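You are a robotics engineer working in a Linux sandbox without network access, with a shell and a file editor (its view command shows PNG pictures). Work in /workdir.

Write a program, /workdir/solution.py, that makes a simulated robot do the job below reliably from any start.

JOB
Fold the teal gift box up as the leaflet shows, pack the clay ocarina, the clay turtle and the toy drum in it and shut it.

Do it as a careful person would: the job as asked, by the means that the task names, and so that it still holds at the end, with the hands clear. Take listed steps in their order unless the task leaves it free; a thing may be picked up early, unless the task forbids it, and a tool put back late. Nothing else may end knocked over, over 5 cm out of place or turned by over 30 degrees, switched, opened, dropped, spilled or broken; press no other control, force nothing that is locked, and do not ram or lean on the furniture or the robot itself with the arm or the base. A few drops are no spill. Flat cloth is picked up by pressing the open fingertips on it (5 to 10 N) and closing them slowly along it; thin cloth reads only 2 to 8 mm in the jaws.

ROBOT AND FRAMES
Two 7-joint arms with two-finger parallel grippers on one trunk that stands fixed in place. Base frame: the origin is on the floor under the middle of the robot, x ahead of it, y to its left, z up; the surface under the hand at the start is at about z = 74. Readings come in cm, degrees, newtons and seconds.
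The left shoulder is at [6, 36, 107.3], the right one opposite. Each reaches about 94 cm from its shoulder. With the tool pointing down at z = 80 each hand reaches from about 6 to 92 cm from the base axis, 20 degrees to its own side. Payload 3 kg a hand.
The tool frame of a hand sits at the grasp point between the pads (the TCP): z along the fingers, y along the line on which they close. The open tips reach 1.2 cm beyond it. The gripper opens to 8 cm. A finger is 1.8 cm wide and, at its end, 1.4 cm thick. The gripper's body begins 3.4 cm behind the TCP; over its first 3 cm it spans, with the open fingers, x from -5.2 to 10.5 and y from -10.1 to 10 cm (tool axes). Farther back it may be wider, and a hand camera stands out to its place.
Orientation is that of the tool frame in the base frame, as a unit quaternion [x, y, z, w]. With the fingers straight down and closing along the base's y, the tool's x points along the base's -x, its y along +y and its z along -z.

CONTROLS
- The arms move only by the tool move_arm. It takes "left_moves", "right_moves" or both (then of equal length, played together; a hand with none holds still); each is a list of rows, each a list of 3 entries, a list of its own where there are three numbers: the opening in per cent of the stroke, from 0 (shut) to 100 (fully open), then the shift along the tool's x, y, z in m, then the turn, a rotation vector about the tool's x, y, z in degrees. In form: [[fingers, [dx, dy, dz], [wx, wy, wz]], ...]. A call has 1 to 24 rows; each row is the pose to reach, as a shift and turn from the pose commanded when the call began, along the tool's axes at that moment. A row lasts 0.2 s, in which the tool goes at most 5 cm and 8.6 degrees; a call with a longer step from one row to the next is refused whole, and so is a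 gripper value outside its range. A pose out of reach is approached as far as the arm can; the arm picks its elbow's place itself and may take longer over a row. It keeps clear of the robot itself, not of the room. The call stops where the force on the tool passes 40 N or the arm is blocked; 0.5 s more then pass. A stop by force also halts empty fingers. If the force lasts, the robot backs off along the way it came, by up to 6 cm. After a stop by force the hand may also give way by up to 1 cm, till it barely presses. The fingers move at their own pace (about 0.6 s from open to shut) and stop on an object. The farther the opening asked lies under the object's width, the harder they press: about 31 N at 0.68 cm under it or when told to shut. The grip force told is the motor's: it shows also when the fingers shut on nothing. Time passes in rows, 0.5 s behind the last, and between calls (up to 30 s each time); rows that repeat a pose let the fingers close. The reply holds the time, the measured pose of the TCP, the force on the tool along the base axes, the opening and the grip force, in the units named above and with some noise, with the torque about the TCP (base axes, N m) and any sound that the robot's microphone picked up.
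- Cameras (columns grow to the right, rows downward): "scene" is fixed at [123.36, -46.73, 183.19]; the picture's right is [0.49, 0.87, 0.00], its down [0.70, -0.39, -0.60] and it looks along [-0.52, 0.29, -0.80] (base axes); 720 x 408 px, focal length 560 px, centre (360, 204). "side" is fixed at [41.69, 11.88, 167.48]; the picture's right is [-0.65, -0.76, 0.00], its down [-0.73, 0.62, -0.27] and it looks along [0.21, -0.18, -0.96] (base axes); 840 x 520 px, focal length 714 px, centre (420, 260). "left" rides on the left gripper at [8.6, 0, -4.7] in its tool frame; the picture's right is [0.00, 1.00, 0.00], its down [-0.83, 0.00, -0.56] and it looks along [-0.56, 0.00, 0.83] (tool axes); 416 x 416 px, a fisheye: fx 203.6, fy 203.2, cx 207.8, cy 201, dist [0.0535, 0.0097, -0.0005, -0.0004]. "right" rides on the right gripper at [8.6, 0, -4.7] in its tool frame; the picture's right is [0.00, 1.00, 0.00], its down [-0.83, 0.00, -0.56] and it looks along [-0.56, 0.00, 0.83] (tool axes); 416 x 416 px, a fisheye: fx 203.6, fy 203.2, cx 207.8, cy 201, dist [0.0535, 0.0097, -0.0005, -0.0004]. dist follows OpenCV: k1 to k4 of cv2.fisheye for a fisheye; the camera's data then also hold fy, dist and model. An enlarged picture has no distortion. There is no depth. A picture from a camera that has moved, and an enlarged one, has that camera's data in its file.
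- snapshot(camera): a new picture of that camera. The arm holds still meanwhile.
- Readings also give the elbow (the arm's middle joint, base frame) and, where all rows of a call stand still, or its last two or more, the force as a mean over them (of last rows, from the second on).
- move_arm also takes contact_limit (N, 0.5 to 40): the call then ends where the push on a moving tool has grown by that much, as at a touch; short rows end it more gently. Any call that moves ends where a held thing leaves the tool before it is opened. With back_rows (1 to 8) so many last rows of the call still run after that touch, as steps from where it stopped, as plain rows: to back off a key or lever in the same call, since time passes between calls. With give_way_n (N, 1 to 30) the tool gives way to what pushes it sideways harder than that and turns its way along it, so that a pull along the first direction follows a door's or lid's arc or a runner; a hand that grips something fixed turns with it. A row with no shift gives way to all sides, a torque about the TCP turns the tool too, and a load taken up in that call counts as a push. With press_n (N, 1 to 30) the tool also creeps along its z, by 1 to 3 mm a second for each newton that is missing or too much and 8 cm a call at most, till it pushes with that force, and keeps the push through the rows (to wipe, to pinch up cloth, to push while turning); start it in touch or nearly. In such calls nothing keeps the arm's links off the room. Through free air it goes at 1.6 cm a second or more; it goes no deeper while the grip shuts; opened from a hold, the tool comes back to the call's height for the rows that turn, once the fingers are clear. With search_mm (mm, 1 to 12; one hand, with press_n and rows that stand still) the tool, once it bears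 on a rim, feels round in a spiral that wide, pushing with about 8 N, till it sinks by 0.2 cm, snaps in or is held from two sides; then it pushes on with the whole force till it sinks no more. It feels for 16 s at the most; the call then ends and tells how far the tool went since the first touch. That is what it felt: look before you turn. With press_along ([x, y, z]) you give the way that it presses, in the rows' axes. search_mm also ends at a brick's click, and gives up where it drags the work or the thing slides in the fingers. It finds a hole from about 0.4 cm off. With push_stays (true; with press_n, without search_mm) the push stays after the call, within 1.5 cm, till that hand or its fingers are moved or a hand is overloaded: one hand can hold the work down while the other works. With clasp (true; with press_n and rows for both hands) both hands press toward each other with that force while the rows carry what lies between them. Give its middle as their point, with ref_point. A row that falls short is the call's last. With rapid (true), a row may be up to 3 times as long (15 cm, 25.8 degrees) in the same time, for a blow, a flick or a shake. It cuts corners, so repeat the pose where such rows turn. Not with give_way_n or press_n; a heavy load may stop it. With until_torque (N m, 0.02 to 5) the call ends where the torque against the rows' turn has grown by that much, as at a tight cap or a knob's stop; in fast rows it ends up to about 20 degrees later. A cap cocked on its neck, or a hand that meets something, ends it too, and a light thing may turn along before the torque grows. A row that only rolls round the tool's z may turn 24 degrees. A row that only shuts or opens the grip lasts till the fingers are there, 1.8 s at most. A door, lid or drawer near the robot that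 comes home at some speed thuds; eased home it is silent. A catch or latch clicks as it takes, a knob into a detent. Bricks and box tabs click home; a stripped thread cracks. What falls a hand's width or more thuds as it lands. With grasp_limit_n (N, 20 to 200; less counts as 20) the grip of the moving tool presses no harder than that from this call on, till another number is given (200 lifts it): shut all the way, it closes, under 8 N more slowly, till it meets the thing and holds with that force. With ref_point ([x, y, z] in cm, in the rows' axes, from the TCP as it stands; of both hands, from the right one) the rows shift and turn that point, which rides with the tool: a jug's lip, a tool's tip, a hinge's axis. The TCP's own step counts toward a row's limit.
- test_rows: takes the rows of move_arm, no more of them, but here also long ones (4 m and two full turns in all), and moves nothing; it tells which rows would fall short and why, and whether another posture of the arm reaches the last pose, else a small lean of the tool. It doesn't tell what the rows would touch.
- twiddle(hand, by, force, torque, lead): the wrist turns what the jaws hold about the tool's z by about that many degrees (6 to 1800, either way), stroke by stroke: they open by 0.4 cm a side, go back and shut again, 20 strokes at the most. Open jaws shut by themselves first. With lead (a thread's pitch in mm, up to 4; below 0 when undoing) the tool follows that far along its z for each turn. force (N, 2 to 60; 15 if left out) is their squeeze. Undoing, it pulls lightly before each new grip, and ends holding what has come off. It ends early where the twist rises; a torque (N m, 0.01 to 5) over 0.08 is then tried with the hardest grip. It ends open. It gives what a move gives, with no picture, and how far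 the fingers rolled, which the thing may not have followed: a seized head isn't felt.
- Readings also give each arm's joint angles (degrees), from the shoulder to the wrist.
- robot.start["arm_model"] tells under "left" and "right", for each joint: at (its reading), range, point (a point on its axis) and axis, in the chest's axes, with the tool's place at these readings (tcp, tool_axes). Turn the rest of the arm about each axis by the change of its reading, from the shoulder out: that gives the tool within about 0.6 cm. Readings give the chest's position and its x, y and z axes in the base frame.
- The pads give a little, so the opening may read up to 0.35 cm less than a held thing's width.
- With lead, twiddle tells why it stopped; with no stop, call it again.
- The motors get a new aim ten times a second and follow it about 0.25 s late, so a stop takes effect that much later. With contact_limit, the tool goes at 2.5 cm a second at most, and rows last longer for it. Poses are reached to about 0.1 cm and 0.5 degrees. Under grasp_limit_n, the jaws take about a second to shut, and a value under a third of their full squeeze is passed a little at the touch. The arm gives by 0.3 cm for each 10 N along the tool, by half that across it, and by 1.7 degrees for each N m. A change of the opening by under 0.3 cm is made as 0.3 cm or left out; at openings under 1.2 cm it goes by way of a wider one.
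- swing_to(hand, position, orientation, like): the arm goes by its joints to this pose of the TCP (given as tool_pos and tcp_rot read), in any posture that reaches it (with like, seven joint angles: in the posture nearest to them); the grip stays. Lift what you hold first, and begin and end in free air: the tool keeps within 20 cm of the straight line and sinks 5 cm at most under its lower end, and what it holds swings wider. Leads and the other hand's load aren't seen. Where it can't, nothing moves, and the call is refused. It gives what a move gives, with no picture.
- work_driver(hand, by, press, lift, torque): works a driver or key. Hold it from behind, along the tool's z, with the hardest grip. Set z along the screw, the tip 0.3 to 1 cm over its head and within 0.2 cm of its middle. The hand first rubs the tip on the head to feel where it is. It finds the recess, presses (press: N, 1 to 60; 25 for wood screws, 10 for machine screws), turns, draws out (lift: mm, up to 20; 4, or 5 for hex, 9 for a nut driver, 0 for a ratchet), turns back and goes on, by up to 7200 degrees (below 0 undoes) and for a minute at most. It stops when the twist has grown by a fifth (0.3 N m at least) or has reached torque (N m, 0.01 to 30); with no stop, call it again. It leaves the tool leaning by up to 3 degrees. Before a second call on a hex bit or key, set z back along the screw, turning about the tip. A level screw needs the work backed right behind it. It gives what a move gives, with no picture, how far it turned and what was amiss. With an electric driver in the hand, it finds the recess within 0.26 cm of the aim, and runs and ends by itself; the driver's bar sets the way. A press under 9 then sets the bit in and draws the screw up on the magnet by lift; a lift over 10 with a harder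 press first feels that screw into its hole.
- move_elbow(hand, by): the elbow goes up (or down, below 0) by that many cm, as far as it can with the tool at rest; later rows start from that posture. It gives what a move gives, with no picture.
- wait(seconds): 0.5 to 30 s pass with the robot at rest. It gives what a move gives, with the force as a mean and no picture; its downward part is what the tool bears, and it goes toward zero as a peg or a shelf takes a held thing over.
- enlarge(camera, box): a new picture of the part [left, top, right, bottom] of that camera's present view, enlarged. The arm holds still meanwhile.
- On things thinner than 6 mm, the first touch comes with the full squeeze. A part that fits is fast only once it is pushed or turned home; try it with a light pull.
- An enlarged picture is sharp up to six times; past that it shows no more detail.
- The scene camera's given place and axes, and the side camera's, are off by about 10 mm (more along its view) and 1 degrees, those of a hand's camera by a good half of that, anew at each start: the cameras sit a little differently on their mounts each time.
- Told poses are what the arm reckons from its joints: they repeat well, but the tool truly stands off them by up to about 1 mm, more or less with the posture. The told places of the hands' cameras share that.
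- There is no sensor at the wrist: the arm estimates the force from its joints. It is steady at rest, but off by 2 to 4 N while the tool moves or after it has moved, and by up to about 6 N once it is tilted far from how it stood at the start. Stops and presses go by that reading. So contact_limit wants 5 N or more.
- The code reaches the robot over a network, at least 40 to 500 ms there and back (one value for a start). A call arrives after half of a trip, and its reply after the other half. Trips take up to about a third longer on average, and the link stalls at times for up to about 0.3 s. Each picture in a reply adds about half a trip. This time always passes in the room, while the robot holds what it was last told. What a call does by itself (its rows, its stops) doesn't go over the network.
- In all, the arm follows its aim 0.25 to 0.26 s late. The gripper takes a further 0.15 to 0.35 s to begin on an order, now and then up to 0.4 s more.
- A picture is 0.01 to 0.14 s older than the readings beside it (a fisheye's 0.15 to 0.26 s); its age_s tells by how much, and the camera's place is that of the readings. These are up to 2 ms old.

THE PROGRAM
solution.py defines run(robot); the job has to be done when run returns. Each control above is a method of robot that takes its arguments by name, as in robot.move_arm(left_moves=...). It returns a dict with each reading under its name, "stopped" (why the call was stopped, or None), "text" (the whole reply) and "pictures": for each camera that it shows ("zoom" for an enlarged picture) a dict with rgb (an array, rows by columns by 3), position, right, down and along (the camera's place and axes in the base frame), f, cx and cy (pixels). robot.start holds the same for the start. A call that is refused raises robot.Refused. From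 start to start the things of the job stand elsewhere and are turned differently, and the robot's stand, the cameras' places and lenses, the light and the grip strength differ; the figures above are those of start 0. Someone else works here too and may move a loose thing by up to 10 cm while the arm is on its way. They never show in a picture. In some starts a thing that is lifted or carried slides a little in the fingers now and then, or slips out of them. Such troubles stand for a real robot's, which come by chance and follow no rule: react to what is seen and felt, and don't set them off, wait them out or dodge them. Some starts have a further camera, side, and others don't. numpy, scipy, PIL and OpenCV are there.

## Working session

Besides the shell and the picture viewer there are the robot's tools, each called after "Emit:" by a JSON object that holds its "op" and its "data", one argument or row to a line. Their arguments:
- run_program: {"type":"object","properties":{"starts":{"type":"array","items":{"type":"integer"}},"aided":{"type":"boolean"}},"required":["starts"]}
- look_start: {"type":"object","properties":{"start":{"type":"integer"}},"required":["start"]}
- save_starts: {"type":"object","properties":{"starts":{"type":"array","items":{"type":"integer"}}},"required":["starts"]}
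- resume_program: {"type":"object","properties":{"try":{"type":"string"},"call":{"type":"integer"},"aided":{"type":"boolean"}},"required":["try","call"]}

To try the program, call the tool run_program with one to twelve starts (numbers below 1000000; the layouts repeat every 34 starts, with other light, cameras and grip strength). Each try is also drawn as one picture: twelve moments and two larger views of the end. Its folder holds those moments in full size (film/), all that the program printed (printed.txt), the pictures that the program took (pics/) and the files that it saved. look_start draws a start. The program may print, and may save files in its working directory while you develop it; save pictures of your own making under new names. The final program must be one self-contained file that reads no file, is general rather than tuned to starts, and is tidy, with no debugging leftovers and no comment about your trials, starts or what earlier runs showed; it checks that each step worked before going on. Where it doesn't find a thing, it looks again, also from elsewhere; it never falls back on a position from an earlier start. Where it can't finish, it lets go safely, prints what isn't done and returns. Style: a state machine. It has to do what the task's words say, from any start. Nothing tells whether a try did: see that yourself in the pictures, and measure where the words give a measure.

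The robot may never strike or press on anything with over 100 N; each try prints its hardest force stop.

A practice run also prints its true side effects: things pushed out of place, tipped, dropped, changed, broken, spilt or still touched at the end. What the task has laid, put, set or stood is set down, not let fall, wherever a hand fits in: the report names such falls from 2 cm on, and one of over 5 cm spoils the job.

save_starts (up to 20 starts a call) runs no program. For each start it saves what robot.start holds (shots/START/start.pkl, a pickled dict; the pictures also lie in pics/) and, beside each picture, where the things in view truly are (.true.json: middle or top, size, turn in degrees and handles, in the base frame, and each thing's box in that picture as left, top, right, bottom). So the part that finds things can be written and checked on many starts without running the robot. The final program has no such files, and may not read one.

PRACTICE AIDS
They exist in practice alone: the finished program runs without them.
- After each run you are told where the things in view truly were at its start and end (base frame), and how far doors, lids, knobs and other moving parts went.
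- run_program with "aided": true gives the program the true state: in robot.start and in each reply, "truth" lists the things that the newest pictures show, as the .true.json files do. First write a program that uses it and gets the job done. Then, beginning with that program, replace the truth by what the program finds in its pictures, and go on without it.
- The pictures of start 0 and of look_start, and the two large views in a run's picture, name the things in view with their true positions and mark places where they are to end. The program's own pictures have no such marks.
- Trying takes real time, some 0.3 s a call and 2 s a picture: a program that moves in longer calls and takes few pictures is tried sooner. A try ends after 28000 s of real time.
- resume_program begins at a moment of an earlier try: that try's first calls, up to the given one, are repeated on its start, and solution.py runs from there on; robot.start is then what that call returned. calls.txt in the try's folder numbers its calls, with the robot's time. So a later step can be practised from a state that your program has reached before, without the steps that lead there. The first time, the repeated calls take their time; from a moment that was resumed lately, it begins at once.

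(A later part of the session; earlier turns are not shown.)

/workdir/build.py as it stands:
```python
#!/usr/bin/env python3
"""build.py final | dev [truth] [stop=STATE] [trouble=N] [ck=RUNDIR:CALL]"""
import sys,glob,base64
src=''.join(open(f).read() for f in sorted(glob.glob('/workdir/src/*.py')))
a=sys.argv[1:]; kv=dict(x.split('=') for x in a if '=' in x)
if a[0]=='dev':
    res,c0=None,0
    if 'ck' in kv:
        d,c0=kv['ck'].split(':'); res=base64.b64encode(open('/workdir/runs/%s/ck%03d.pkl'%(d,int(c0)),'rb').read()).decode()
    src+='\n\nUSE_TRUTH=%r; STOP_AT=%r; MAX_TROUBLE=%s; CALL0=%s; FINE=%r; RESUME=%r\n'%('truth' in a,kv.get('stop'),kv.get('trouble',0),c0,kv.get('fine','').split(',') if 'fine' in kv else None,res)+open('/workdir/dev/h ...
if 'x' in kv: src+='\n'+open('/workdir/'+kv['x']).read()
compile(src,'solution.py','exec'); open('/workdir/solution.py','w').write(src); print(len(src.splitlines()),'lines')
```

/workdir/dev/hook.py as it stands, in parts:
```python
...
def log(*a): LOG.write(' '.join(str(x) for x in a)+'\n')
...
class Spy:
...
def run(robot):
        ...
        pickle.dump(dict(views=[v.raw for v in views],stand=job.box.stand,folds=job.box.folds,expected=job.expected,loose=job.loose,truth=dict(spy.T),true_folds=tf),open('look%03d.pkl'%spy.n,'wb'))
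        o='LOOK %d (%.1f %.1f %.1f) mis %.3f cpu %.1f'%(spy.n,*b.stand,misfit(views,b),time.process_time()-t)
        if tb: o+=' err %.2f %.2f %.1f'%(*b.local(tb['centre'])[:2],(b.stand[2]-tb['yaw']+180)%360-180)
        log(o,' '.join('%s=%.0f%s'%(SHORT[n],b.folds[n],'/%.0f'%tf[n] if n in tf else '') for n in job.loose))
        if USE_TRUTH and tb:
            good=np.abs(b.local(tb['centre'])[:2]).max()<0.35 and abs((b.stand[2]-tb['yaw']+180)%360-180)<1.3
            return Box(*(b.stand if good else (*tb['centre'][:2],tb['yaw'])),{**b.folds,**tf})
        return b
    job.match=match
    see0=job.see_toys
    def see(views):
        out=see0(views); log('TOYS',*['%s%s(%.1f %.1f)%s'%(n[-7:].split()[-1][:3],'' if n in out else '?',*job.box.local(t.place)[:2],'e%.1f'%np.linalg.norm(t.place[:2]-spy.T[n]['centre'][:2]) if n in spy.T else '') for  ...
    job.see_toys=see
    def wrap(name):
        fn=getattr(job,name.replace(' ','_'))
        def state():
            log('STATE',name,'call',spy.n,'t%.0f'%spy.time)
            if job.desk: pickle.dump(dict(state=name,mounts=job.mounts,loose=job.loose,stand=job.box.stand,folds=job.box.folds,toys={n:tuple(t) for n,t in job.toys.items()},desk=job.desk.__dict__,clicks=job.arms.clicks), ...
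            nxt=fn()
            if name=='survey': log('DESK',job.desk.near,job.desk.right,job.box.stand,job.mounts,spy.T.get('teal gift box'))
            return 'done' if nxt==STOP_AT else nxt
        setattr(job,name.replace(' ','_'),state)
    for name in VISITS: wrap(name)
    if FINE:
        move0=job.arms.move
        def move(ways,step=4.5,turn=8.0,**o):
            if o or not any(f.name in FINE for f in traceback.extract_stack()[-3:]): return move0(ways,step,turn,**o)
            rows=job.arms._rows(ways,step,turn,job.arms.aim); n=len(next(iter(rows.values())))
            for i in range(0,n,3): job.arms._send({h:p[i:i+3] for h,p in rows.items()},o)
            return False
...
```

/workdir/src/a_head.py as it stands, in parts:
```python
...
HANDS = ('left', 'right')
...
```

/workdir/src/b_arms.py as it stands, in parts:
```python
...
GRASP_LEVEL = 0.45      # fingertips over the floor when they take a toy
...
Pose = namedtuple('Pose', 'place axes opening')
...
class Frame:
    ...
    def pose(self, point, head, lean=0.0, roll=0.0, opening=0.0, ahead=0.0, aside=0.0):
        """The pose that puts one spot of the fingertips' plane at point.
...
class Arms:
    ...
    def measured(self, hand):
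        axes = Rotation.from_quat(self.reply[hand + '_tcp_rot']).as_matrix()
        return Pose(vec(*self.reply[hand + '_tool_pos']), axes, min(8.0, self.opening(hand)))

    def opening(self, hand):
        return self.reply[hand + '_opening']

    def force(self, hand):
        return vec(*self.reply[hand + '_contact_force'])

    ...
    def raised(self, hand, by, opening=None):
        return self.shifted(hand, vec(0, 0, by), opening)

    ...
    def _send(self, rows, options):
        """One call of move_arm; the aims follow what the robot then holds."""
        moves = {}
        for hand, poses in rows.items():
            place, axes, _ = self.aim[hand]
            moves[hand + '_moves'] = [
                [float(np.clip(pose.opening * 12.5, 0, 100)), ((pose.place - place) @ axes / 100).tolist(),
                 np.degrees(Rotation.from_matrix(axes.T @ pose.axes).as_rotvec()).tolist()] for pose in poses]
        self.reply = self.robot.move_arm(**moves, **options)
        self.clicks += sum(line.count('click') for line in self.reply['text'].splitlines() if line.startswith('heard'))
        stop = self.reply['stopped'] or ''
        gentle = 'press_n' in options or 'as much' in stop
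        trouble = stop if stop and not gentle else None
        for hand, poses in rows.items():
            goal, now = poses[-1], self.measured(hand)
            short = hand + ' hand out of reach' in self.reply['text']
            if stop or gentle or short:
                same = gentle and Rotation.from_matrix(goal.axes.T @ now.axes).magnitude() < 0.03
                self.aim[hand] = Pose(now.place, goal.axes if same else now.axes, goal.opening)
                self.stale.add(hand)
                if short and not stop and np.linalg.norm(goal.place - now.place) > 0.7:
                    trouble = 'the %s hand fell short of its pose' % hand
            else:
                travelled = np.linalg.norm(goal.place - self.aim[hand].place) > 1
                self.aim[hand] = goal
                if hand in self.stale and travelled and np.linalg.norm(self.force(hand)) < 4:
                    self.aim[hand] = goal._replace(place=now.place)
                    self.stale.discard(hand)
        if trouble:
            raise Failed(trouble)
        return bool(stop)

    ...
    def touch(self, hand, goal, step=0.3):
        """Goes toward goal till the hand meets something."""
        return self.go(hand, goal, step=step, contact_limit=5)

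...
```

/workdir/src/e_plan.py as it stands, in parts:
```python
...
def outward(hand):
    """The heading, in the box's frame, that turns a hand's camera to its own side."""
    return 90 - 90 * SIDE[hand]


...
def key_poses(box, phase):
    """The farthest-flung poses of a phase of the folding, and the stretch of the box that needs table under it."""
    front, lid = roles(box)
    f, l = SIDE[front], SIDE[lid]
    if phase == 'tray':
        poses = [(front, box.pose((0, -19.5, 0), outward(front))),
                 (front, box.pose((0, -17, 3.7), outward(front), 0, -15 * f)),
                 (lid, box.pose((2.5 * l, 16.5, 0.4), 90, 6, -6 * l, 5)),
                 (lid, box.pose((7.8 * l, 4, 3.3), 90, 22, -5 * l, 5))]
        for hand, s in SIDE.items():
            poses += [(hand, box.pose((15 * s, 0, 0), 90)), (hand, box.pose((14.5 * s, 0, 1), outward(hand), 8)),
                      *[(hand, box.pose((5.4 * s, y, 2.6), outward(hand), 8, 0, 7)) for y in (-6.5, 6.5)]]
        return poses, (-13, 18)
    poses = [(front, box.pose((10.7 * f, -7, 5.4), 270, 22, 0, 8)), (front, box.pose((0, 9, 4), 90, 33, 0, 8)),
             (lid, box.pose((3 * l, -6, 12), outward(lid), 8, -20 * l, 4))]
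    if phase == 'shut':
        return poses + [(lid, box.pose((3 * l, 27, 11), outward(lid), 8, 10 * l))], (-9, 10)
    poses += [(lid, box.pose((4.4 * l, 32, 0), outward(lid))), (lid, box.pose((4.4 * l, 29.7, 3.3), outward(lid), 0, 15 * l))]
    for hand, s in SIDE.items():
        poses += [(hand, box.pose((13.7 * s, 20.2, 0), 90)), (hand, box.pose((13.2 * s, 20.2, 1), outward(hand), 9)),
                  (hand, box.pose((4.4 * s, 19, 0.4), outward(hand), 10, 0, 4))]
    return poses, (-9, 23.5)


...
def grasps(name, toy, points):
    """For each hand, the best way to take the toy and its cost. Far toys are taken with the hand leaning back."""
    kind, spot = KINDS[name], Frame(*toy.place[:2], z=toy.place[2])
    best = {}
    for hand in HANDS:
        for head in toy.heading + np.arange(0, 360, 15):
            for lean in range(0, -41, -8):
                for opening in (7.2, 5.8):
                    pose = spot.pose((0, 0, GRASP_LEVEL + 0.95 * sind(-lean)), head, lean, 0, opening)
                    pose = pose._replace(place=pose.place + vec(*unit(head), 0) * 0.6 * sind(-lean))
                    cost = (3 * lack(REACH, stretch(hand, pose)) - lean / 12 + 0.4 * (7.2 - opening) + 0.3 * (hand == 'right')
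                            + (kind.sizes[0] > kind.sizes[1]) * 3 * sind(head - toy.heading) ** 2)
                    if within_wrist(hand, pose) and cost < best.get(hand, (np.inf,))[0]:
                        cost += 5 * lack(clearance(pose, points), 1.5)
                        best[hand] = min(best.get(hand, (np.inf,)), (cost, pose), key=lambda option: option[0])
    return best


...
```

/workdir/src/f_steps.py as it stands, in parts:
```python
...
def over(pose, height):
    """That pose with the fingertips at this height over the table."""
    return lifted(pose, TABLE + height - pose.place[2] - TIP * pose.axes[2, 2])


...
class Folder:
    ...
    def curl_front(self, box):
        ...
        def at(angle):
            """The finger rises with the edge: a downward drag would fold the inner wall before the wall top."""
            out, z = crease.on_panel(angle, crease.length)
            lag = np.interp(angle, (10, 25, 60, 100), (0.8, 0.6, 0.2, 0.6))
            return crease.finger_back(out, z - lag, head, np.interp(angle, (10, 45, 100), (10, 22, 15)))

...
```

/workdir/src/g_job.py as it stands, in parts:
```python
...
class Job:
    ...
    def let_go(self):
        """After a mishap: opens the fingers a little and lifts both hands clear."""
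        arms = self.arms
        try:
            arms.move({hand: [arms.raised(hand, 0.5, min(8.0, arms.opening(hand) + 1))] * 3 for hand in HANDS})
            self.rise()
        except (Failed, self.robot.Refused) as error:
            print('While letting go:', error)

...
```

```bash
cd /workdir && grep -v TOYS runs/040_start2/log.txt | cut -c1-190
```

```text
STATE front wall call 103 t203
  104 t206 curl_front/hold_lid_flat  L(2.56 16.60 14.05|-2 0 0|5.0) 
  105 t209 hold_lid_flat/hold  L(2.52 16.59 1.18|-3 -1 1|5.0) 
  106 t210 hold/touch*  L(2.50 16.55 0.72|-2 -0 2|5.0) 
  107 t212 hold/press  L(2.50 16.56 0.57|-0 0 24|5.0) 
  108 t213 front_wall/curl_front  R(-9.45 -3.71 22.82|0 1 0|5.0) 
  109 t214 front_wall/curl_front  R(-3.78 -13.52 17.64|1 -0 2|2.0) 
  110 t215 front_wall/curl_front  R(-0.01 -19.97 14.05|0 0 1|0.0) 
  111 t218 curl_front/lift_edge  R(0.05 -20.08 1.55|-0 -0 2|0.0) 
  112 t220 lift_edge/touch  R(-0.04 -19.95 0.13|1 0 1|0.0) 
  113 t222 lift_edge/touch*  R(-0.03 -19.05 0.17|1 -2 0|0.0) 
  114 t223 curl_front/lift_edge  R(0.01 -19.06 0.09|1 -4 1|0.0) 
  115 t227 curl_front/lift_edge  R(-0.08 -17.31 3.94|-1 -8 4|0.0) wt=28 iw=15 fw=3
  116 t228 curl_front/lift_edge  R(0.03 -20.00 1.90|-1 0 0|0.0) wt=9 iw=1 fw=0
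  117 t230 front_wall/curl_front  R(-0.02 -19.86 0.32|-0 0 1|0.0) 
  118 t231 front_wall/curl_front  R(0.00 -19.26 0.21|-1 -4 4|0.0) 
  119 t232 front_wall/curl_front  R(-0.00 -18.77 1.05|0 -3 -0|0.0) 
  120 t233 front_wall/curl_front  R(-0.02 -18.30 2.13|0 -4 1|0.0) wt=16 iw=6 fw=4
  121 t234 front_wall/curl_front  R(-0.14 -17.75 2.86|1 -5 2|0.0) wt=23 iw=11
  122 t235 front_wall/curl_front  R(-0.18 -16.94 3.72|-2 -5 2|0.0) box -0.3 0.2 t0 wt=33 iw=16
  123 t237 front_wall/curl_front  R(-0.15 -15.96 4.13|-1 -4 2|0.0) box -0.3 0.2 t0 wt=45
  124 t238 front_wall/curl_front  R(-0.12 -14.86 4.24|-1 -3 1|0.0) box -0.3 0.2 t0 wt=52 fw=6
  125 t239 front_wall/curl_front  R(-0.13 -13.83 4.23|-2 -3 4|0.0) box -0.3 0.2 t0 wt=70 fw=3
  126 t240 front_wall/curl_front  R(-0.12 -13.16 4.11|0 -4 2|0.0) box -0.3 0.2 t0 wt=82
  127 t241 front_wall/curl_front  R(-0.13 -15.63 4.13|-1 1 1|0.0) box -0.3 0.2 t1 wt=52 iw=6 fw=4
  128 t242 front_wall/curl_front  R(-0.10 -17.67 2.70|-0 1 1|0.0) box -0.3 0.2 t0 wt=39 iw=4 fw=1
  129 t244 views_from/rise  L(2.58 16.59 15.24|-2 -1 -1|5.0) R(-0.13 -17.26 18.07|1 1 0|0.0) 
  130 t248 views_of_box/views_from  L(14.94 6.63 27.97|-1 0 -0|7.8) R(-15.08 7.25 27.12|1 -1 -1|8.0) 
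LOOK 132 (52.2 -0.9 89.7) mis 0.031 cpu 0.3 err -0.04 0.05 -0.3 ls=79/76 rs=84/81 fw=2/1 wt=28/39 iw=14/4
STATE front wall call 132 t248
  133 t251 raise_front/hold_lid_flat  L(2.46 16.46 13.99|-1 1 0|5.0) 
  134 t254 hold_lid_flat/hold  L(2.39 16.49 1.22|-2 0 -0|5.0) 
  135 t256 hold/touch*  L(2.44 16.42 0.71|-1 -1 1|5.0) 
  136 t257 hold/press  L(2.42 16.46 0.56|2 -1 21|5.0) 
  137 t261 front_wall/raise_front  R(-0.13 -14.03 1.80|1 0 1|8.0) 
  138 t265 front_wall/raise_front  R(-0.11 -12.95 1.92|1 -3 -1|1.0) wt=62 iw=8 fw=4
  139 t266 take_wall/grip  R(-0.02 -12.46 1.88|2 4 1|0.3) wt=70 iw=17
  140 t271 front_wall/raise_front  R(-0.20 -8.24 6.72|1 -4 1|0.3) box -0.1 0.1 t1 wt=32 iw=2 fw=71
  141 t273 front_wall/raise_front  R(-0.18 -6.95 6.87|1 -4 -0|0.3) box -0.1 0.1 t1 lfe=88 rfe=89 wt=21 iw=-1 fw=86
  142 t276 front_wall/raise_front  R(-0.06 -10.86 13.48|0 -0 -1|8.0) lfe=85 wt=35 iw=4 fw=40
  143 t277 views_from/rise  L(2.44 16.42 15.14|-2 -1 -0|5.0) R(-0.16 -10.58 28.94|0 -2 0|8.0) 
  144 t281 views_of_box/views_from  L(14.97 9.03 28.04|-1 -0 -1|7.8) R(-15.07 9.47 27.05|2 -2 0|8.0) rfe=84
LOOK 146 (52.1 -0.9 89.5) mis 0.034 cpu 0.3 err -0.03 0.12 -0.5 ls=78/76 rs=82/80 fw=40/40 wt=37/35 iw=3/4
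STATE front wall call 146 t281
STATE inner wall call 146 t281
  147 t285 square_sides/way  L(9.34 2.02 3.72|-2 -1 1|0.0) R(-9.52 1.93 2.81|1 -1 -0|0.0) 
  148 t287 square_sides/way  L(8.44 2.01 3.63|6 -1 1|0.0) R(-8.60 1.91 2.84|-8 -1 0|0.0) ls=92 rs=92 lfe=88 rfe=88
  149 t289 square_sides/way  L(10.46 1.98 12.89|-2 -1 -1|0.0) R(-10.64 2.05 12.05|1 0 0|0.0) ls=85 rs=81 lfe=85 rfe=84
  150 t292 inner_wall/lock_front  L(7.90 4.09 14.08|-1 -1 -1|5.0) R(-3.12 -18.39 13.61|-1 -0 0|4.6) 
  151 t295 inner_wall/lock_front  L(7.89 4.07 3.26|-1 0 0|5.0) 
  152 t296 take_wall/grip  L(7.68 4.07 3.38|-2 0 -0|0.3) ls=88
  153 t298 inner_wall/lock_front  R(-3.11 -18.05 6.94|1 -0 2|4.6) 
  154 t303 inner_wall/lock_front  R(-3.09 -7.84 6.75|1 -3 2|4.6) lfe=89 rfe=100 wt=64 iw=11 fw=87
  155 t304 inner_wall/lock_front  R(-3.15 -7.18 6.48|0 -4 2|4.6) box -0.1 0.3 t0 lfe=92 rfe=105 fw=91
  156 t309 inner_wall/lock_front  R(-3.09 -7.15 1.59|-0 1 4|4.6) rs=90 rfe=90 wt=96 iw=62
  157 t314 inner_wall/lock_front  R(-3.14 -6.93 1.48|-1 -1 -0|0.9) wt=71 iw=109
  158 t315 lock_front/grip  R(-3.10 -6.93 1.53|-2 -0 0|0.9) 
  159 t317 inner_wall/lock_front  R(-3.12 -6.67 13.39|-0 -1 -1|3.0) 
  160 t320 inner_wall/lock_front  L(7.67 4.08 14.05|-3 -2 -1|4.0) 
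  161 t320 views_from/rise  L(7.67 4.01 16.66|-2 -1 0|4.0) R(-3.10 -6.63 15.95|1 -0 -0|3.0) 
  162 t324 views_of_box/views_from  L(15.01 11.33 28.06|-2 -1 -1|8.0) R(-15.03 11.84 26.97|1 -1 -0|8.0) 
  163 t326 swing left [79.5, -29.9, -45.6, 145.8, -24.5, 58.5, -39.4] [34.5, -21.0, -2.5, 147.0, -1.1, 54.0, -57.5] 
  164 t327 swing right [22.8, -23.7, 7.9, 151.0, 3.4, 51.4, -61.3] [13.3, -23.9, 16.7, 148.6, 7.9, 54.6, -65.3] 
LOOK 166 (52.1 -0.8 89.5) mis 0.038 cpu 0.3 err -0.10 0.12 0.5 ls=91/88 rs=90/88 fw=91/90
## The box is folded, packed and shut.
END t327 lbe=85 rbe=84 ls=88 rs=88 lfe=90 rfe=90 lw=1 rw=0 bw=0 l=-0 f=0 wt=70 iw=109 fw=90
```

```bash
cd /workdir && cat > dev/sub.py <<'EOF'
def sub(path, old, new):
    s=open(path).read(); assert s.count(old)==1,(path,s.count(old),old[:70]); open(path,'w').write(s.replace(old,new))
def cut(path, start, end, new):
    s=open(path).read(); a=s.index(start); b=s.index(end,a+1); open(path,'w').write(s[:a]+new+s[b:])
A,B,C,D,E,F,G=['/workdir/src/'+n+'.py' for n in 'a_head b_arms c_box d_eyes e_plan f_steps g_job'.split()]; H='/workdir/dev/hook.py'
EOF
PYTHONPATH=dev python3 - <<'EOF'
from sub import *
cut(B,"        for hand, poses in rows.items():\n            goal, now","        if trouble:",'''        for hand, poses in rows.items():
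            goal, now = poses[-1], self.measured(hand)
            short = hand + ' hand out of reach' in self.reply['text']
            off = np.linalg.norm(goal.place - now.place)
            turned = np.degrees(Rotation.from_matrix(goal.axes.T @ now.axes).magnitude())
            if stop or gentle or short:
                self.aim[hand] = Pose(now.place, goal.axes if gentle and turned < 1.7 else now.axes, goal.opening)
                self.stale.add(hand)
                if short and not stop and off > 0.7:
                    trouble = 'the %s hand fell short of its pose' % hand
                continue
            free = np.linalg.norm(goal.place - self.aim[hand].place) > 1 and np.linalg.norm(self.force(hand)) < 4.5
            if free and (hand in self.stale or off > 0.25 or turned > 0.9):
                goal = Pose(now.place, now.axes if turned > 0.9 else goal.axes, goal.opening)
                self.stale.discard(hand)
            self.aim[hand] = goal
''')
sub(F,"(10, 22, 15)","(10, 17, 15)")
sub(E,"box.pose((0, -17, 3.7), outward(front), 0, -15 * f)","box.pose((0, -16.5, 3.7), outward(front), 0, -17 * f)")
sub(G,'''        try:
            arms.move({hand: [arms.raised(hand, 0.5,''','''        try:
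            for hand in HANDS:
                if arms.holds_toy(hand):
                    arms.touch(hand, over(arms.aim[hand], GRASP_LEVEL), step=0.5)
            arms.move({hand: [arms.raised(hand, 0.5,''')
sub(G,'"""After a mishap: opens the fingers a little and lifts both hands clear."""','"""After a mishap: sets down what is carried, opens the fingers a little and lifts both hands clear."""')
sub(B,'''    def force(self, hand):''','''    def holds_toy(self, hand):
        return self.aim[hand].opening == 0 and self.opening(hand) > 2.5 and self.reply[hand + '_grasp_force'] > 5

    def force(self, hand):''')
sub(H,"    job.match=match\n","""    job.match=match
    send0=job.arms._send
    def send(rows,o):
        r=send0(rows,o)
        for h,p in rows.items():
            a=job.arms.aim[h]; off=np.linalg.norm(a.place-p[-1].place); t=np.degrees(Rotation.from_matrix(a.axes.T@p[-1].axes).magnitude())
            if not o and (off>0.25 or t>0.5): log('     resync',h,'%.2f %.1f'%(off,t))
        return r
    job.arms._send=send
""")
EOF
./build.py dev trouble=3
```

```text
1543 lines
```

Emit:
{"op": "run_program", "data": {
  "starts": [36,49,47,60],
  "aided": true
}}

```text
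start 36: the program crashed; ended at 477 s after 209 calls; force stops 0; side effects: none; picture: runs/041_start36/film.png
truly, at the start (base frame, cm): teal gift box middle [59.5, -3.9, 74.1], turned 91.0 degrees; clay ocarina middle [64.4, 14.5, 75.1], turned -19.0 degrees; teal gift box inside top [59.3, -3.9, 74.3], turned 91.0 degrees; clay turtle middle [65.9, 21.5, 75.1], turned 170.0 degrees; toy drum middle [43.8, 14.4, 75.1], turned 152.0 degrees; leaflet middle [59.8, 38.0, 87.3], turned 5.0 degrees; teal gift box left side middle [59.7, -14.1, 74.1], turned to -0.0 degrees (shut 90.0, open 0.0); teal gift box left front ear middle [69.5, -13.9, 74.1], turned to -0.0 degrees (shut 90.0, open 0.0); teal gift box front wall middle [69.2, -3.7, 74.1], turned to -0.0 degrees (shut 90.0, open 0.0); teal gift box wall top middle [72.1, -3.6, 74.1], turned to -0.0 degrees (shut 90.0, open 0.0); teal gift box left back ear middle [50.0, -14.4, 74.1], turned to 0.0 degrees (shut 90.0, open 0.0); teal gift box back wall middle [49.7, -4.2, 74.1], turned to -0.0 degrees (shut 90.0, open 0.0); teal gift box inner wall middle [74.9, -3.5, 74.1], turned to 0.0 degrees (shut 90.0, open 0.0); teal gift box right side middle [59.2, 6.3, 74.1], turned to -0.0 degrees (shut 90.0, open 0.0); teal gift box right front ear middle [68.9, 6.5, 74.1], turned to -0.0 degrees (shut 90.0, open 0.0); teal gift box right back ear middle [49.5, 6.0, 74.1], turned to 0.0 degrees (shut 90.0, open 0.0)
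truly, at the end (base frame, cm): teal gift box middle [53.0, -3.9, 74.2], turned 91.0 degrees; clay ocarina middle [64.4, 14.5, 75.1], turned -19.0 degrees; teal gift box inside top [52.8, -3.9, 74.3], turned 91.0 degrees; clay turtle middle [65.9, 21.5, 75.1], turned 170.0 degrees; toy drum middle [43.8, 14.4, 75.1], turned 152.0 degrees; teal gift box left lid wing middle [33.8, -13.2, 74.2], turned to 0.7 degrees (shut 90.0, open 0.0); teal gift box lid middle [34.0, -4.1, 74.2], turned to 0.1 degrees (shut 90.0, open 0.0); teal gift box back wall middle [43.2, -4.0, 74.2], turned to -0.1 degrees (shut 90.0, open 0.0); teal gift box left back ear middle [45.9, -8.9, 76.8], turned to 84.5 degrees (shut 90.0, open 0.0); teal gift box lid flap middle [25.3, -4.2, 74.2], turned to 0.2 degrees (shut 90.0, open 0.0); teal gift box right back ear middle [45.8, 0.9, 76.8], turned to 83.2 degrees (shut 90.0, open 0.0); teal gift box right lid wing middle [33.6, 5.0, 74.2], turned to 0.3 degrees (shut 90.0, open 0.0); teal gift box left side middle [53.0, -11.6, 76.7], turned to 89.0 degrees (shut 90.0, open 0.0); teal gift box right side middle [52.9, 3.8, 76.7], turned to 88.8 degrees (shut 90.0, open 0.0); teal gift box left front ear middle [59.9, -8.6, 76.8], turned to 89.6 degrees (shut 90.0, open 0.0); teal gift box inner wall middle [59.4, -3.9, 76.8], turned to 96.4 degrees (shut 90.0, open 0.0)
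truly, parts that move: teal gift box left side turns from 90 (shut) to 0 (open) degrees: -0 at the start, -0 to 148.1 on the way, 89 at the end; teal gift box left front ear turns from 90 (shut) to 0 (open) degrees: -0 at the start, -31 to 162.5 on the way, 89.6 at the end; teal gift box front wall turns from 90 (shut) to 0 (open) degrees: -0 at the start, -0 to 89.7 on the way, 89.5 at the end; teal gift box wall top turns from 90 (shut) to 0 (open) degrees: -0 at the start, -0 to 93.6 on the way, 82.7 at the end; teal gift box left back ear turns from 90 (shut) to 0 (open) degrees: 0 at the start, -30.9 to 162.4 on the way, 84.5 at the end; teal gift box back wall turns from 90 (shut) to 0 (open) degrees: -0 at the start, -1 to 1.8 on the way, -0.1 at the end; teal gift box inner wall turns from 90 (shut) to 0 (open) degrees: 0 at the start, -3.4 to 102.1 on the way, 96.4 at the end; teal gift box right side turns from 90 (shut) to 0 (open) degrees: -0 at the start, -0 to 144.9 on the way, 88.8 at the end
n bend_flap
    self.arms.go(hand, crease.finger_back(FLAP + 1.5, 16, head))
    ~~~~~~~~~~~~^^^^^^^^^^^^^^^^^^^^^^^^^^^^^^^^^^^^^^^^^^^^^^^^
  File "solution.py", line 221, in go
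    return self.move({hand: poses}, **options)
           ~~~~~~~~~^^^^^^^^^^^^^^^^^^^^^^^^^^
  File "solution.py", line 206, in move
    return self._send(rows, options)
           ~~~~~~~~~~^^^^^^^^^^^^^^^
  File "solution.py", line 1506, in send
    r=send0(rows,o)
  File "solution.py", line 199, in _send
    raise Failed(trouble)
<run_path>.Failed: the left hand fell short of its pose

During handling of the above exception, another exception occurred:

Traceback (most recent call last):
  File "solution.py", line 1540, in run
    try: job.run(state0)
         ~~~~~~~^^^^^^^^
  File "solution.py", line 1420, in run
    self.let_go()
    ~~~~~~~~~~~^^
  File "solution.py", line 1538, in let_go
    if count[0]>=MAX_TROUBLE: job.look(); raise StopIteration
                              ~~~~~~~~^^
  File "solution.py", line 1181, in look
    views = self.views_of_box() if attempt != 2 else self.overview(0)
            ~~~~~~~~~~~~~~~~~^^
  File "solution.py", line 1166, in views_of_box
    return self.views_from({hand: self.box.pose((15 * SIDE[hand], (span.min() + span.max()) / 2, 28),
           ~~~~~~~~~~~~~~~^^^^^^^^^^^^^^^^^^^^^^^^^^^^^^^^^^^^^^^^^^^^^^^^^^^^^^^^^^^^^^^^^^^^^^^^^^^
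  File "solution.py", line 1155, in views_from
    self.rise()
    ~~~~~~~~~^^
  File "solution.py", line 1151, in rise
    self.arms.move({hand: [self.arms.raised(hand, np.clip(TABLE + 30 - self.arms.tips(hand)[2], 0, low))]
    ~~~~~~~~~~~~~~^^^^^^^^^^^^^^^^^^^^^^^^^^^^^^^^^^^^^^^^^^^^^^^^^^^^^^^^^^^^^^^^^^^^^^^^^^^^^^^^^^^^^^^
  File "solution.py", line 206, in move
    return self._send(rows, options)
           ~~~~~~~~~~^^^^^^^^^^^^^^^
  File "solution.py", line 1506, in send
    r=send0(rows,o)
  File "solution.py", line 199, in _send
    raise Failed(trouble)
<run_path>.Failed: the left hand fell short of its pose

start 49: the program ran to its end; ended at 414 s after 175 calls; force stops 1, the hardest at 45 N; side effects: none; picture: runs/041_start49/film.png
truly, at the start (base frame, cm): teal gift box middle [53.0, -5.7, 74.1], turned -92.0 degrees; clay ocarina middle [66.3, 11.3, 75.1], turned 101.0 degrees; teal gift box inside top [53.1, -5.7, 74.3], turned -92.0 degrees; clay turtle middle [57.2, 10.2, 75.1], turned 64.0 degrees; toy drum middle [46.3, 12.6, 75.1], turned 154.0 degrees; leaflet middle [55.0, 27.4, 87.3], turned 2.0 degrees; teal gift box right side middle [52.6, -15.9, 74.1], turned to -0.0 degrees (shut 90.0, open 0.0); teal gift box left front ear middle [43.6, 4.8, 74.1], turned to -0.0 degrees (shut 90.0, open 0.0); teal gift box right front ear middle [42.9, -15.6, 74.1], turned to -0.0 degrees (shut 90.0, open 0.0); teal gift box right back ear middle [62.3, -16.3, 74.1], turned to 0.0 degrees (shut 90.0, open 0.0); teal gift box left side middle [53.4, 4.5, 74.1], turned to -0.0 degrees (shut 90.0, open 0.0); teal gift box front wall middle [43.3, -5.4, 74.1], turned to -0.0 degrees (shut 90.0, open 0.0); teal gift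 box wall top middle [40.4, -5.3, 74.1], turned to -0.0 degrees (shut 90.0, open 0.0); teal gift box back wall middle [62.7, -6.1, 74.1], turned to -0.0 degrees (shut 90.0, open 0.0); teal gift box inner wall middle [37.5, -5.2, 74.1], turned to 0.0 degrees (shut 90.0, open 0.0); teal gift box right lid wing middle [71.9, -15.6, 74.1], turned to 0.0 degrees (shut 90.0, open 0.0)
truly, at the end (base frame, cm): teal gift box middle [41.6, -6.4, 74.2], turned -91.0 degrees; clay ocarina middle [66.3, 11.3, 75.1], turned 101.0 degrees; teal gift box inside top [41.8, -6.4, 74.3], turned -91.0 degrees; clay turtle middle [57.2, 10.2, 75.1], turned 64.0 degrees; toy drum middle [46.3, 12.6, 75.1], turned 154.0 degrees; teal gift box right back ear middle [48.6, -13.9, 77.9], turned to 82.0 degrees (shut 90.0, open 0.0); teal gift box left back ear middle [51.5, 2.1, 76.5], turned to -9.5 degrees (shut 90.0, open 0.0); teal gift box left side middle [41.8, 1.9, 76.7], turned to 76.9 degrees (shut 90.0, open 0.0); teal gift box right side middle [41.4, -15.8, 76.0], turned to 46.6 degrees (shut 90.0, open 0.0); leaflet middle [55.0, 27.4, 87.3], turned 2.0 degrees; teal gift box left front ear middle [32.1, 2.6, 76.5], turned to -9.5 degrees (shut 90.0, open 0.0); teal gift box right front ear middle [31.6, -15.7, 75.9], turned to -4.0 degrees (shut 90.0, open 0.0); teal gift box left lid wing middle [61.1, 2.3, 74.2], turned to 0.0 degrees (shut 90.0, open 0.0); teal gift box right lid wing middle [60.6, -16.0, 74.2], turned to 0.1 degrees (shut 90.0, open 0.0); teal gift box back wall middle [51.3, -6.6, 74.2], turned to -0.0 degrees (shut 90.0, open 0.0); teal gift box lid middle [60.5, -6.9, 74.2], turned to -0.0 degrees (shut 90.0, open 0.0)
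truly, parts that move: teal gift box right side turns from 90 (shut) to 0 (open) degrees: -0 at the start, -0 to 144.5 on the way, 46.6 at the end; teal gift box left front ear turns from 90 (shut) to 0 (open) degrees: -0 at the start, -23.5 to -0 on the way, -9.5 at the end; teal gift box right front ear turns from 90 (shut) to 0 (open) degrees: -0 at the start, -20.4 to -0 on the way, -4 at the end; teal gift box right back ear turns from 90 (shut) to 0 (open) degrees: 0 at the start, -20.4 to 158.8 on the way, 82 at the end; teal gift box left side turns from 90 (shut) to 0 (open) degrees: -0 at the start, -0 to 145.7 on the way, 76.9 at the end; teal gift box front wall turns from 90 (shut) to 0 (open) degrees: -0 at the start, -0 to 0.9 on the way, 0.1 at the end; teal gift box wall top turns from 90 (shut) to 0 (open) degrees: -0 at the start, -0 to -0 on the way, -0 at the end; teal gift box back wall turns from 90 (shut) to 0 (open) degrees: -0 at the start, -0.7 to -0 on the way, -0 at the end
Trouble with ears: stopped in row 5 (right hand): the force on the tool passed its limit at 45 N (the readings are from after the stop); the commanded pose is now the measured one
Not done: ears, front wall, inner wall, tabs, back wall, lid parts, pack, shut

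start 47: the program ran to its end; ended at 389 s after 183 calls; force stops 0; side effects: none; picture: runs/041_start47/film.png
truly, at the start (base frame, cm): teal gift box middle [59.4, -13.5, 74.1], turned 119.0 degrees; clay ocarina middle [81.0, 2.2, 75.1], turned -158.0 degrees; teal gift box inside top [59.2, -13.5, 74.3], turned 119.0 degrees; clay turtle middle [57.2, 5.9, 75.1], turned -14.0 degrees; toy drum middle [41.5, 2.3, 75.1], turned -47.0 degrees; leaflet middle [54.8, 28.2, 87.3], turned -3.0 degrees; teal gift box back wall middle [50.9, -18.2, 74.1], turned to -0.0 degrees (shut 90.0, open 0.0); teal gift box left back ear middle [55.8, -27.1, 74.1], turned to 0.0 degrees (shut 90.0, open 0.0); teal gift box lid middle [42.8, -22.6, 74.1], turned to -0.0 degrees (shut 90.0, open 0.0); teal gift box left lid wing middle [46.9, -30.7, 74.1], turned to 0.0 degrees (shut 90.0, open 0.0); teal gift box left side middle [64.3, -22.4, 74.1], turned to -0.0 degrees (shut 90.0, open 0.0); teal gift box right back ear middle [46.0, -9.2, 74.1], turned to 0.0 degrees (shut 90.0, open 0.0); teal gift box right lid wing middle [38.1, -14.7, 74.1], turned to 0.0 degrees (shut 90.0, open 0.0); teal gift box lid flap middle [35.1, -26.8, 74.1], turned to 0.0 degrees (shut 90.0, open 0.0); teal gift box right side middle [54.5, -4.5, 74.1], turned to -0.0 degrees (shut 90.0, open 0.0); teal gift box front wall middle [67.9, -8.8, 74.1], turned to -0.0 degrees (shut 90.0, open 0.0)
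truly, at the end (base frame, cm): teal gift box middle [56.5, -15.2, 74.2], turned 89.0 degrees; clay ocarina middle [81.0, 2.2, 75.1], turned -158.0 degrees; teal gift box inside top [56.3, -15.2, 74.3], turned 89.0 degrees; clay turtle middle [57.2, 5.9, 75.1], turned -14.0 degrees; toy drum middle [41.5, 2.3, 75.1], turned -47.0 degrees; teal gift box right back ear middle [49.3, -9.5, 77.4], turned to 81.7 degrees (shut 90.0, open 0.0); teal gift box left back ear middle [49.2, -20.7, 77.3], turned to 81.7 degrees (shut 90.0, open 0.0); teal gift box right side middle [56.6, -6.9, 76.6], turned to 74.8 degrees (shut 90.0, open 0.0); teal gift box left side middle [56.4, -23.5, 76.6], turned to 74.9 degrees (shut 90.0, open 0.0); teal gift box right lid wing middle [37.4, -5.8, 74.2], turned to 0.2 degrees (shut 90.0, open 0.0); teal gift box left lid wing middle [37.2, -24.1, 74.2], turned to 0.1 degrees (shut 90.0, open 0.0); teal gift box back wall middle [46.8, -15.1, 74.2], turned to -0.0 degrees (shut 90.0, open 0.0); teal gift box right front ear middle [63.8, -9.8, 77.4], turned to 82.6 degrees (shut 90.0, open 0.0); teal gift box left front ear middle [63.6, -20.8, 77.4], turned to 82.5 degrees (shut 90.0, open 0.0); teal gift box lid middle [37.6, -15.0, 74.1], turned to 0.0 degrees (shut 90.0, open 0.0); teal gift box inner wall middle [66.3, -15.3, 81.3], turned to 4.1 degrees (shut 90.0, open 0.0)
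truly, parts that move: teal gift box back wall turns from 90 (shut) to 0 (open) degrees: -0 at the start, -0.3 to 1.9 on the way, -0 at the end; teal gift box left back ear turns from 90 (shut) to 0 (open) degrees: 0 at the start, -20.4 to 160.5 on the way, 81.7 at the end; teal gift box lid turns from 90 (shut) to 0 (open) degrees: -0 at the start, -0 to 0.1 on the way, 0 at the end; teal gift box left lid wing turns from 90 (shut) to 0 (open) degrees: 0 at the start, 0 to 0.1 on the way, 0.1 at the end; teal gift box left side turns from 90 (shut) to 0 (open) degrees: -0 at the start, -0 to 144.5 on the way, 74.9 at the end; teal gift box right back ear turns from 90 (shut) to 0 (open) degrees: 0 at the start, -21.2 to 159.3 on the way, 81.7 at the end; teal gift box right lid wing turns from 90 (shut) to 0 (open) degrees: 0 at the start, 0 to 0.2 on the way, 0.2 at the end; teal gift box lid flap turns from 90 (shut) to 0 (open) degrees: 0 at the start, 0 to 0 on the way, 0 at the end
Trouble with inner wall: the inner wall does not lie against the front wall
Trouble with inner wall: the inner wall does not lie against the front wall
Trouble with inner wall: the inner wall does not lie against the front wall

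start 60: the program ran to its end; ended at 400 s after 185 calls; force stops 0; side effects: none; picture: runs/041_start60/film.png
truly, at the start (base frame, cm): teal gift box middle [69.2, -2.0, 74.1], turned 93.0 degrees; clay ocarina middle [89.9, 13.2, 75.1], turned 107.0 degrees; teal gift box inside top [69.0, -2.0, 74.3], turned 93.0 degrees; clay turtle middle [64.6, 16.7, 75.1], turned 131.0 degrees; toy drum middle [56.0, 17.5, 75.1], turned -102.0 degrees; leaflet middle [65.0, 32.3, 87.3], turned 0.0 degrees; teal gift box left back ear middle [60.0, -12.7, 74.1], turned to 0.0 degrees (shut 90.0, open 0.0); teal gift box left lid wing middle [50.4, -12.0, 74.1], turned to 0.0 degrees (shut 90.0, open 0.0); teal gift box left side middle [69.7, -12.2, 74.1], turned to -0.0 degrees (shut 90.0, open 0.0); teal gift box right lid wing middle [49.5, 6.2, 74.1], turned to 0.0 degrees (shut 90.0, open 0.0); teal gift box back wall middle [59.5, -2.5, 74.1], turned to -0.0 degrees (shut 90.0, open 0.0); teal gift box lid middle [50.3, -2.9, 74.1], turned to 0.0 degrees (shut 90.0, open 0.0); teal gift box right back ear middle [59.0, 7.7, 74.1], turned to 0.0 degrees (shut 90.0, open 0.0); teal gift box left front ear middle [79.4, -11.7, 74.1], turned to -0.0 degrees (shut 90.0, open 0.0); teal gift box lid flap middle [41.5, -3.3, 74.1], turned to 0.0 degrees (shut 90.0, open 0.0); teal gift box right side middle [68.7, 8.2, 74.1], turned to -0.0 degrees (shut 90.0, open 0.0)
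truly, at the end (base frame, cm): teal gift box middle [57.2, -13.4, 74.2], turned 91.0 degrees; clay ocarina middle [89.9, 13.2, 75.1], turned 107.0 degrees; teal gift box inside top [57.1, -13.4, 74.3], turned 91.0 degrees; clay turtle middle [64.6, 16.7, 75.1], turned 131.0 degrees; toy drum middle [56.0, 17.5, 75.1], turned -102.0 degrees; teal gift box left back ear middle [50.1, -20.7, 77.9], turned to 81.1 degrees (shut 90.0, open 0.0); teal gift box right back ear middle [47.4, -4.9, 76.5], turned to -5.9 degrees (shut 90.0, open 0.0); teal gift box right side middle [57.1, -5.1, 76.6], turned to 74.5 degrees (shut 90.0, open 0.0); teal gift box left side middle [57.4, -22.7, 76.1], turned to 48.9 degrees (shut 90.0, open 0.0); teal gift box right front ear middle [66.8, -4.6, 76.5], turned to -5.9 degrees (shut 90.0, open 0.0); teal gift box left front ear middle [67.1, -22.8, 75.9], turned to -4.6 degrees (shut 90.0, open 0.0); teal gift box left lid wing middle [38.1, -22.8, 74.2], turned to 0.0 degrees (shut 90.0, open 0.0); teal gift box right lid wing middle [37.9, -4.6, 74.2], turned to 0.4 degrees (shut 90.0, open 0.0); teal gift box back wall middle [47.5, -13.6, 74.2], turned to 0.0 degrees (shut 90.0, open 0.0); teal gift box lid middle [38.3, -13.7, 74.1], turned to -0.1 degrees (shut 90.0, open 0.0); teal gift box front wall middle [67.0, -13.2, 74.2], turned to 0.0 degrees (shut 90.0, open 0.0)
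truly, parts that move: teal gift box left back ear turns from 90 (shut) to 0 (open) degrees: 0 at the start, -21.5 to 158.7 on the way, 81.1 at the end; teal gift box left lid wing turns from 90 (shut) to 0 (open) degrees: 0 at the start, 0 to 0 on the way, 0 at the end; teal gift box left side turns from 90 (shut) to 0 (open) degrees: -0 at the start, -8.6 to 144.9 on the way, 48.9 at the end; teal gift box right lid wing turns from 90 (shut) to 0 (open) degrees: 0 at the start, 0 to 0.5 on the way, 0.4 at the end; teal gift box back wall turns from 90 (shut) to 0 (open) degrees: -0 at the start, -0.3 to 0.2 on the way, 0 at the end; teal gift box lid turns from 90 (shut) to 0 (open) degrees: 0 at the start, -0.3 to 0 on the way, -0.1 at the end; teal gift box right back ear turns from 90 (shut) to 0 (open) degrees: 0 at the start, -18.6 to 0.1 on the way, -5.9 at the end; teal gift box left front ear turns from 90 (shut) to 0 (open) degrees: -0 at the start, -21.5 to 0.1 on the way, -4.6 at the end
Not done: ears, front wall, inner wall, tabs, back wall, lid parts, pack, shut
```

```bash
cd /workdir && ls && ls runs 2>/dev/null | tail -20; cat lo.sh; wc -l src/*.py dev/hook.py
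```

```text
build.py
dev
geo0.py
last.sh
lg.sh
lo.sh
mont.py
pics
runs
shots
show0.py
solution.py
src
start0
v
036_start15
036_start16
036_start17
036_start22
036_start23
036_start26
036_start30
036_start5
036_start6
037_start13
037_start15
037_start2
037_start26
038_start13
039_start13
040_start2
041_start36
041_start47
041_start49
041_start60
#!/bin/bash
# lo.sh RUN_start [regex]  : summary lines (or those matching) of a run's log
for d in runs/$1*; do echo "== $d"; grep -E "${2:-^(STATE|LOOK|##|END|STOP|Trace|[A-Za-z]*Error)}" $d/log.txt | cut -c1-${3:-200}; done
   44 src/a_head.py
  193 src/b_arms.py
   90 src/c_box.py
  233 src/d_eyes.py
  159 src/e_plan.py
  394 src/f_steps.py
  317 src/g_job.py
  110 dev/hook.py
 1540 total
```

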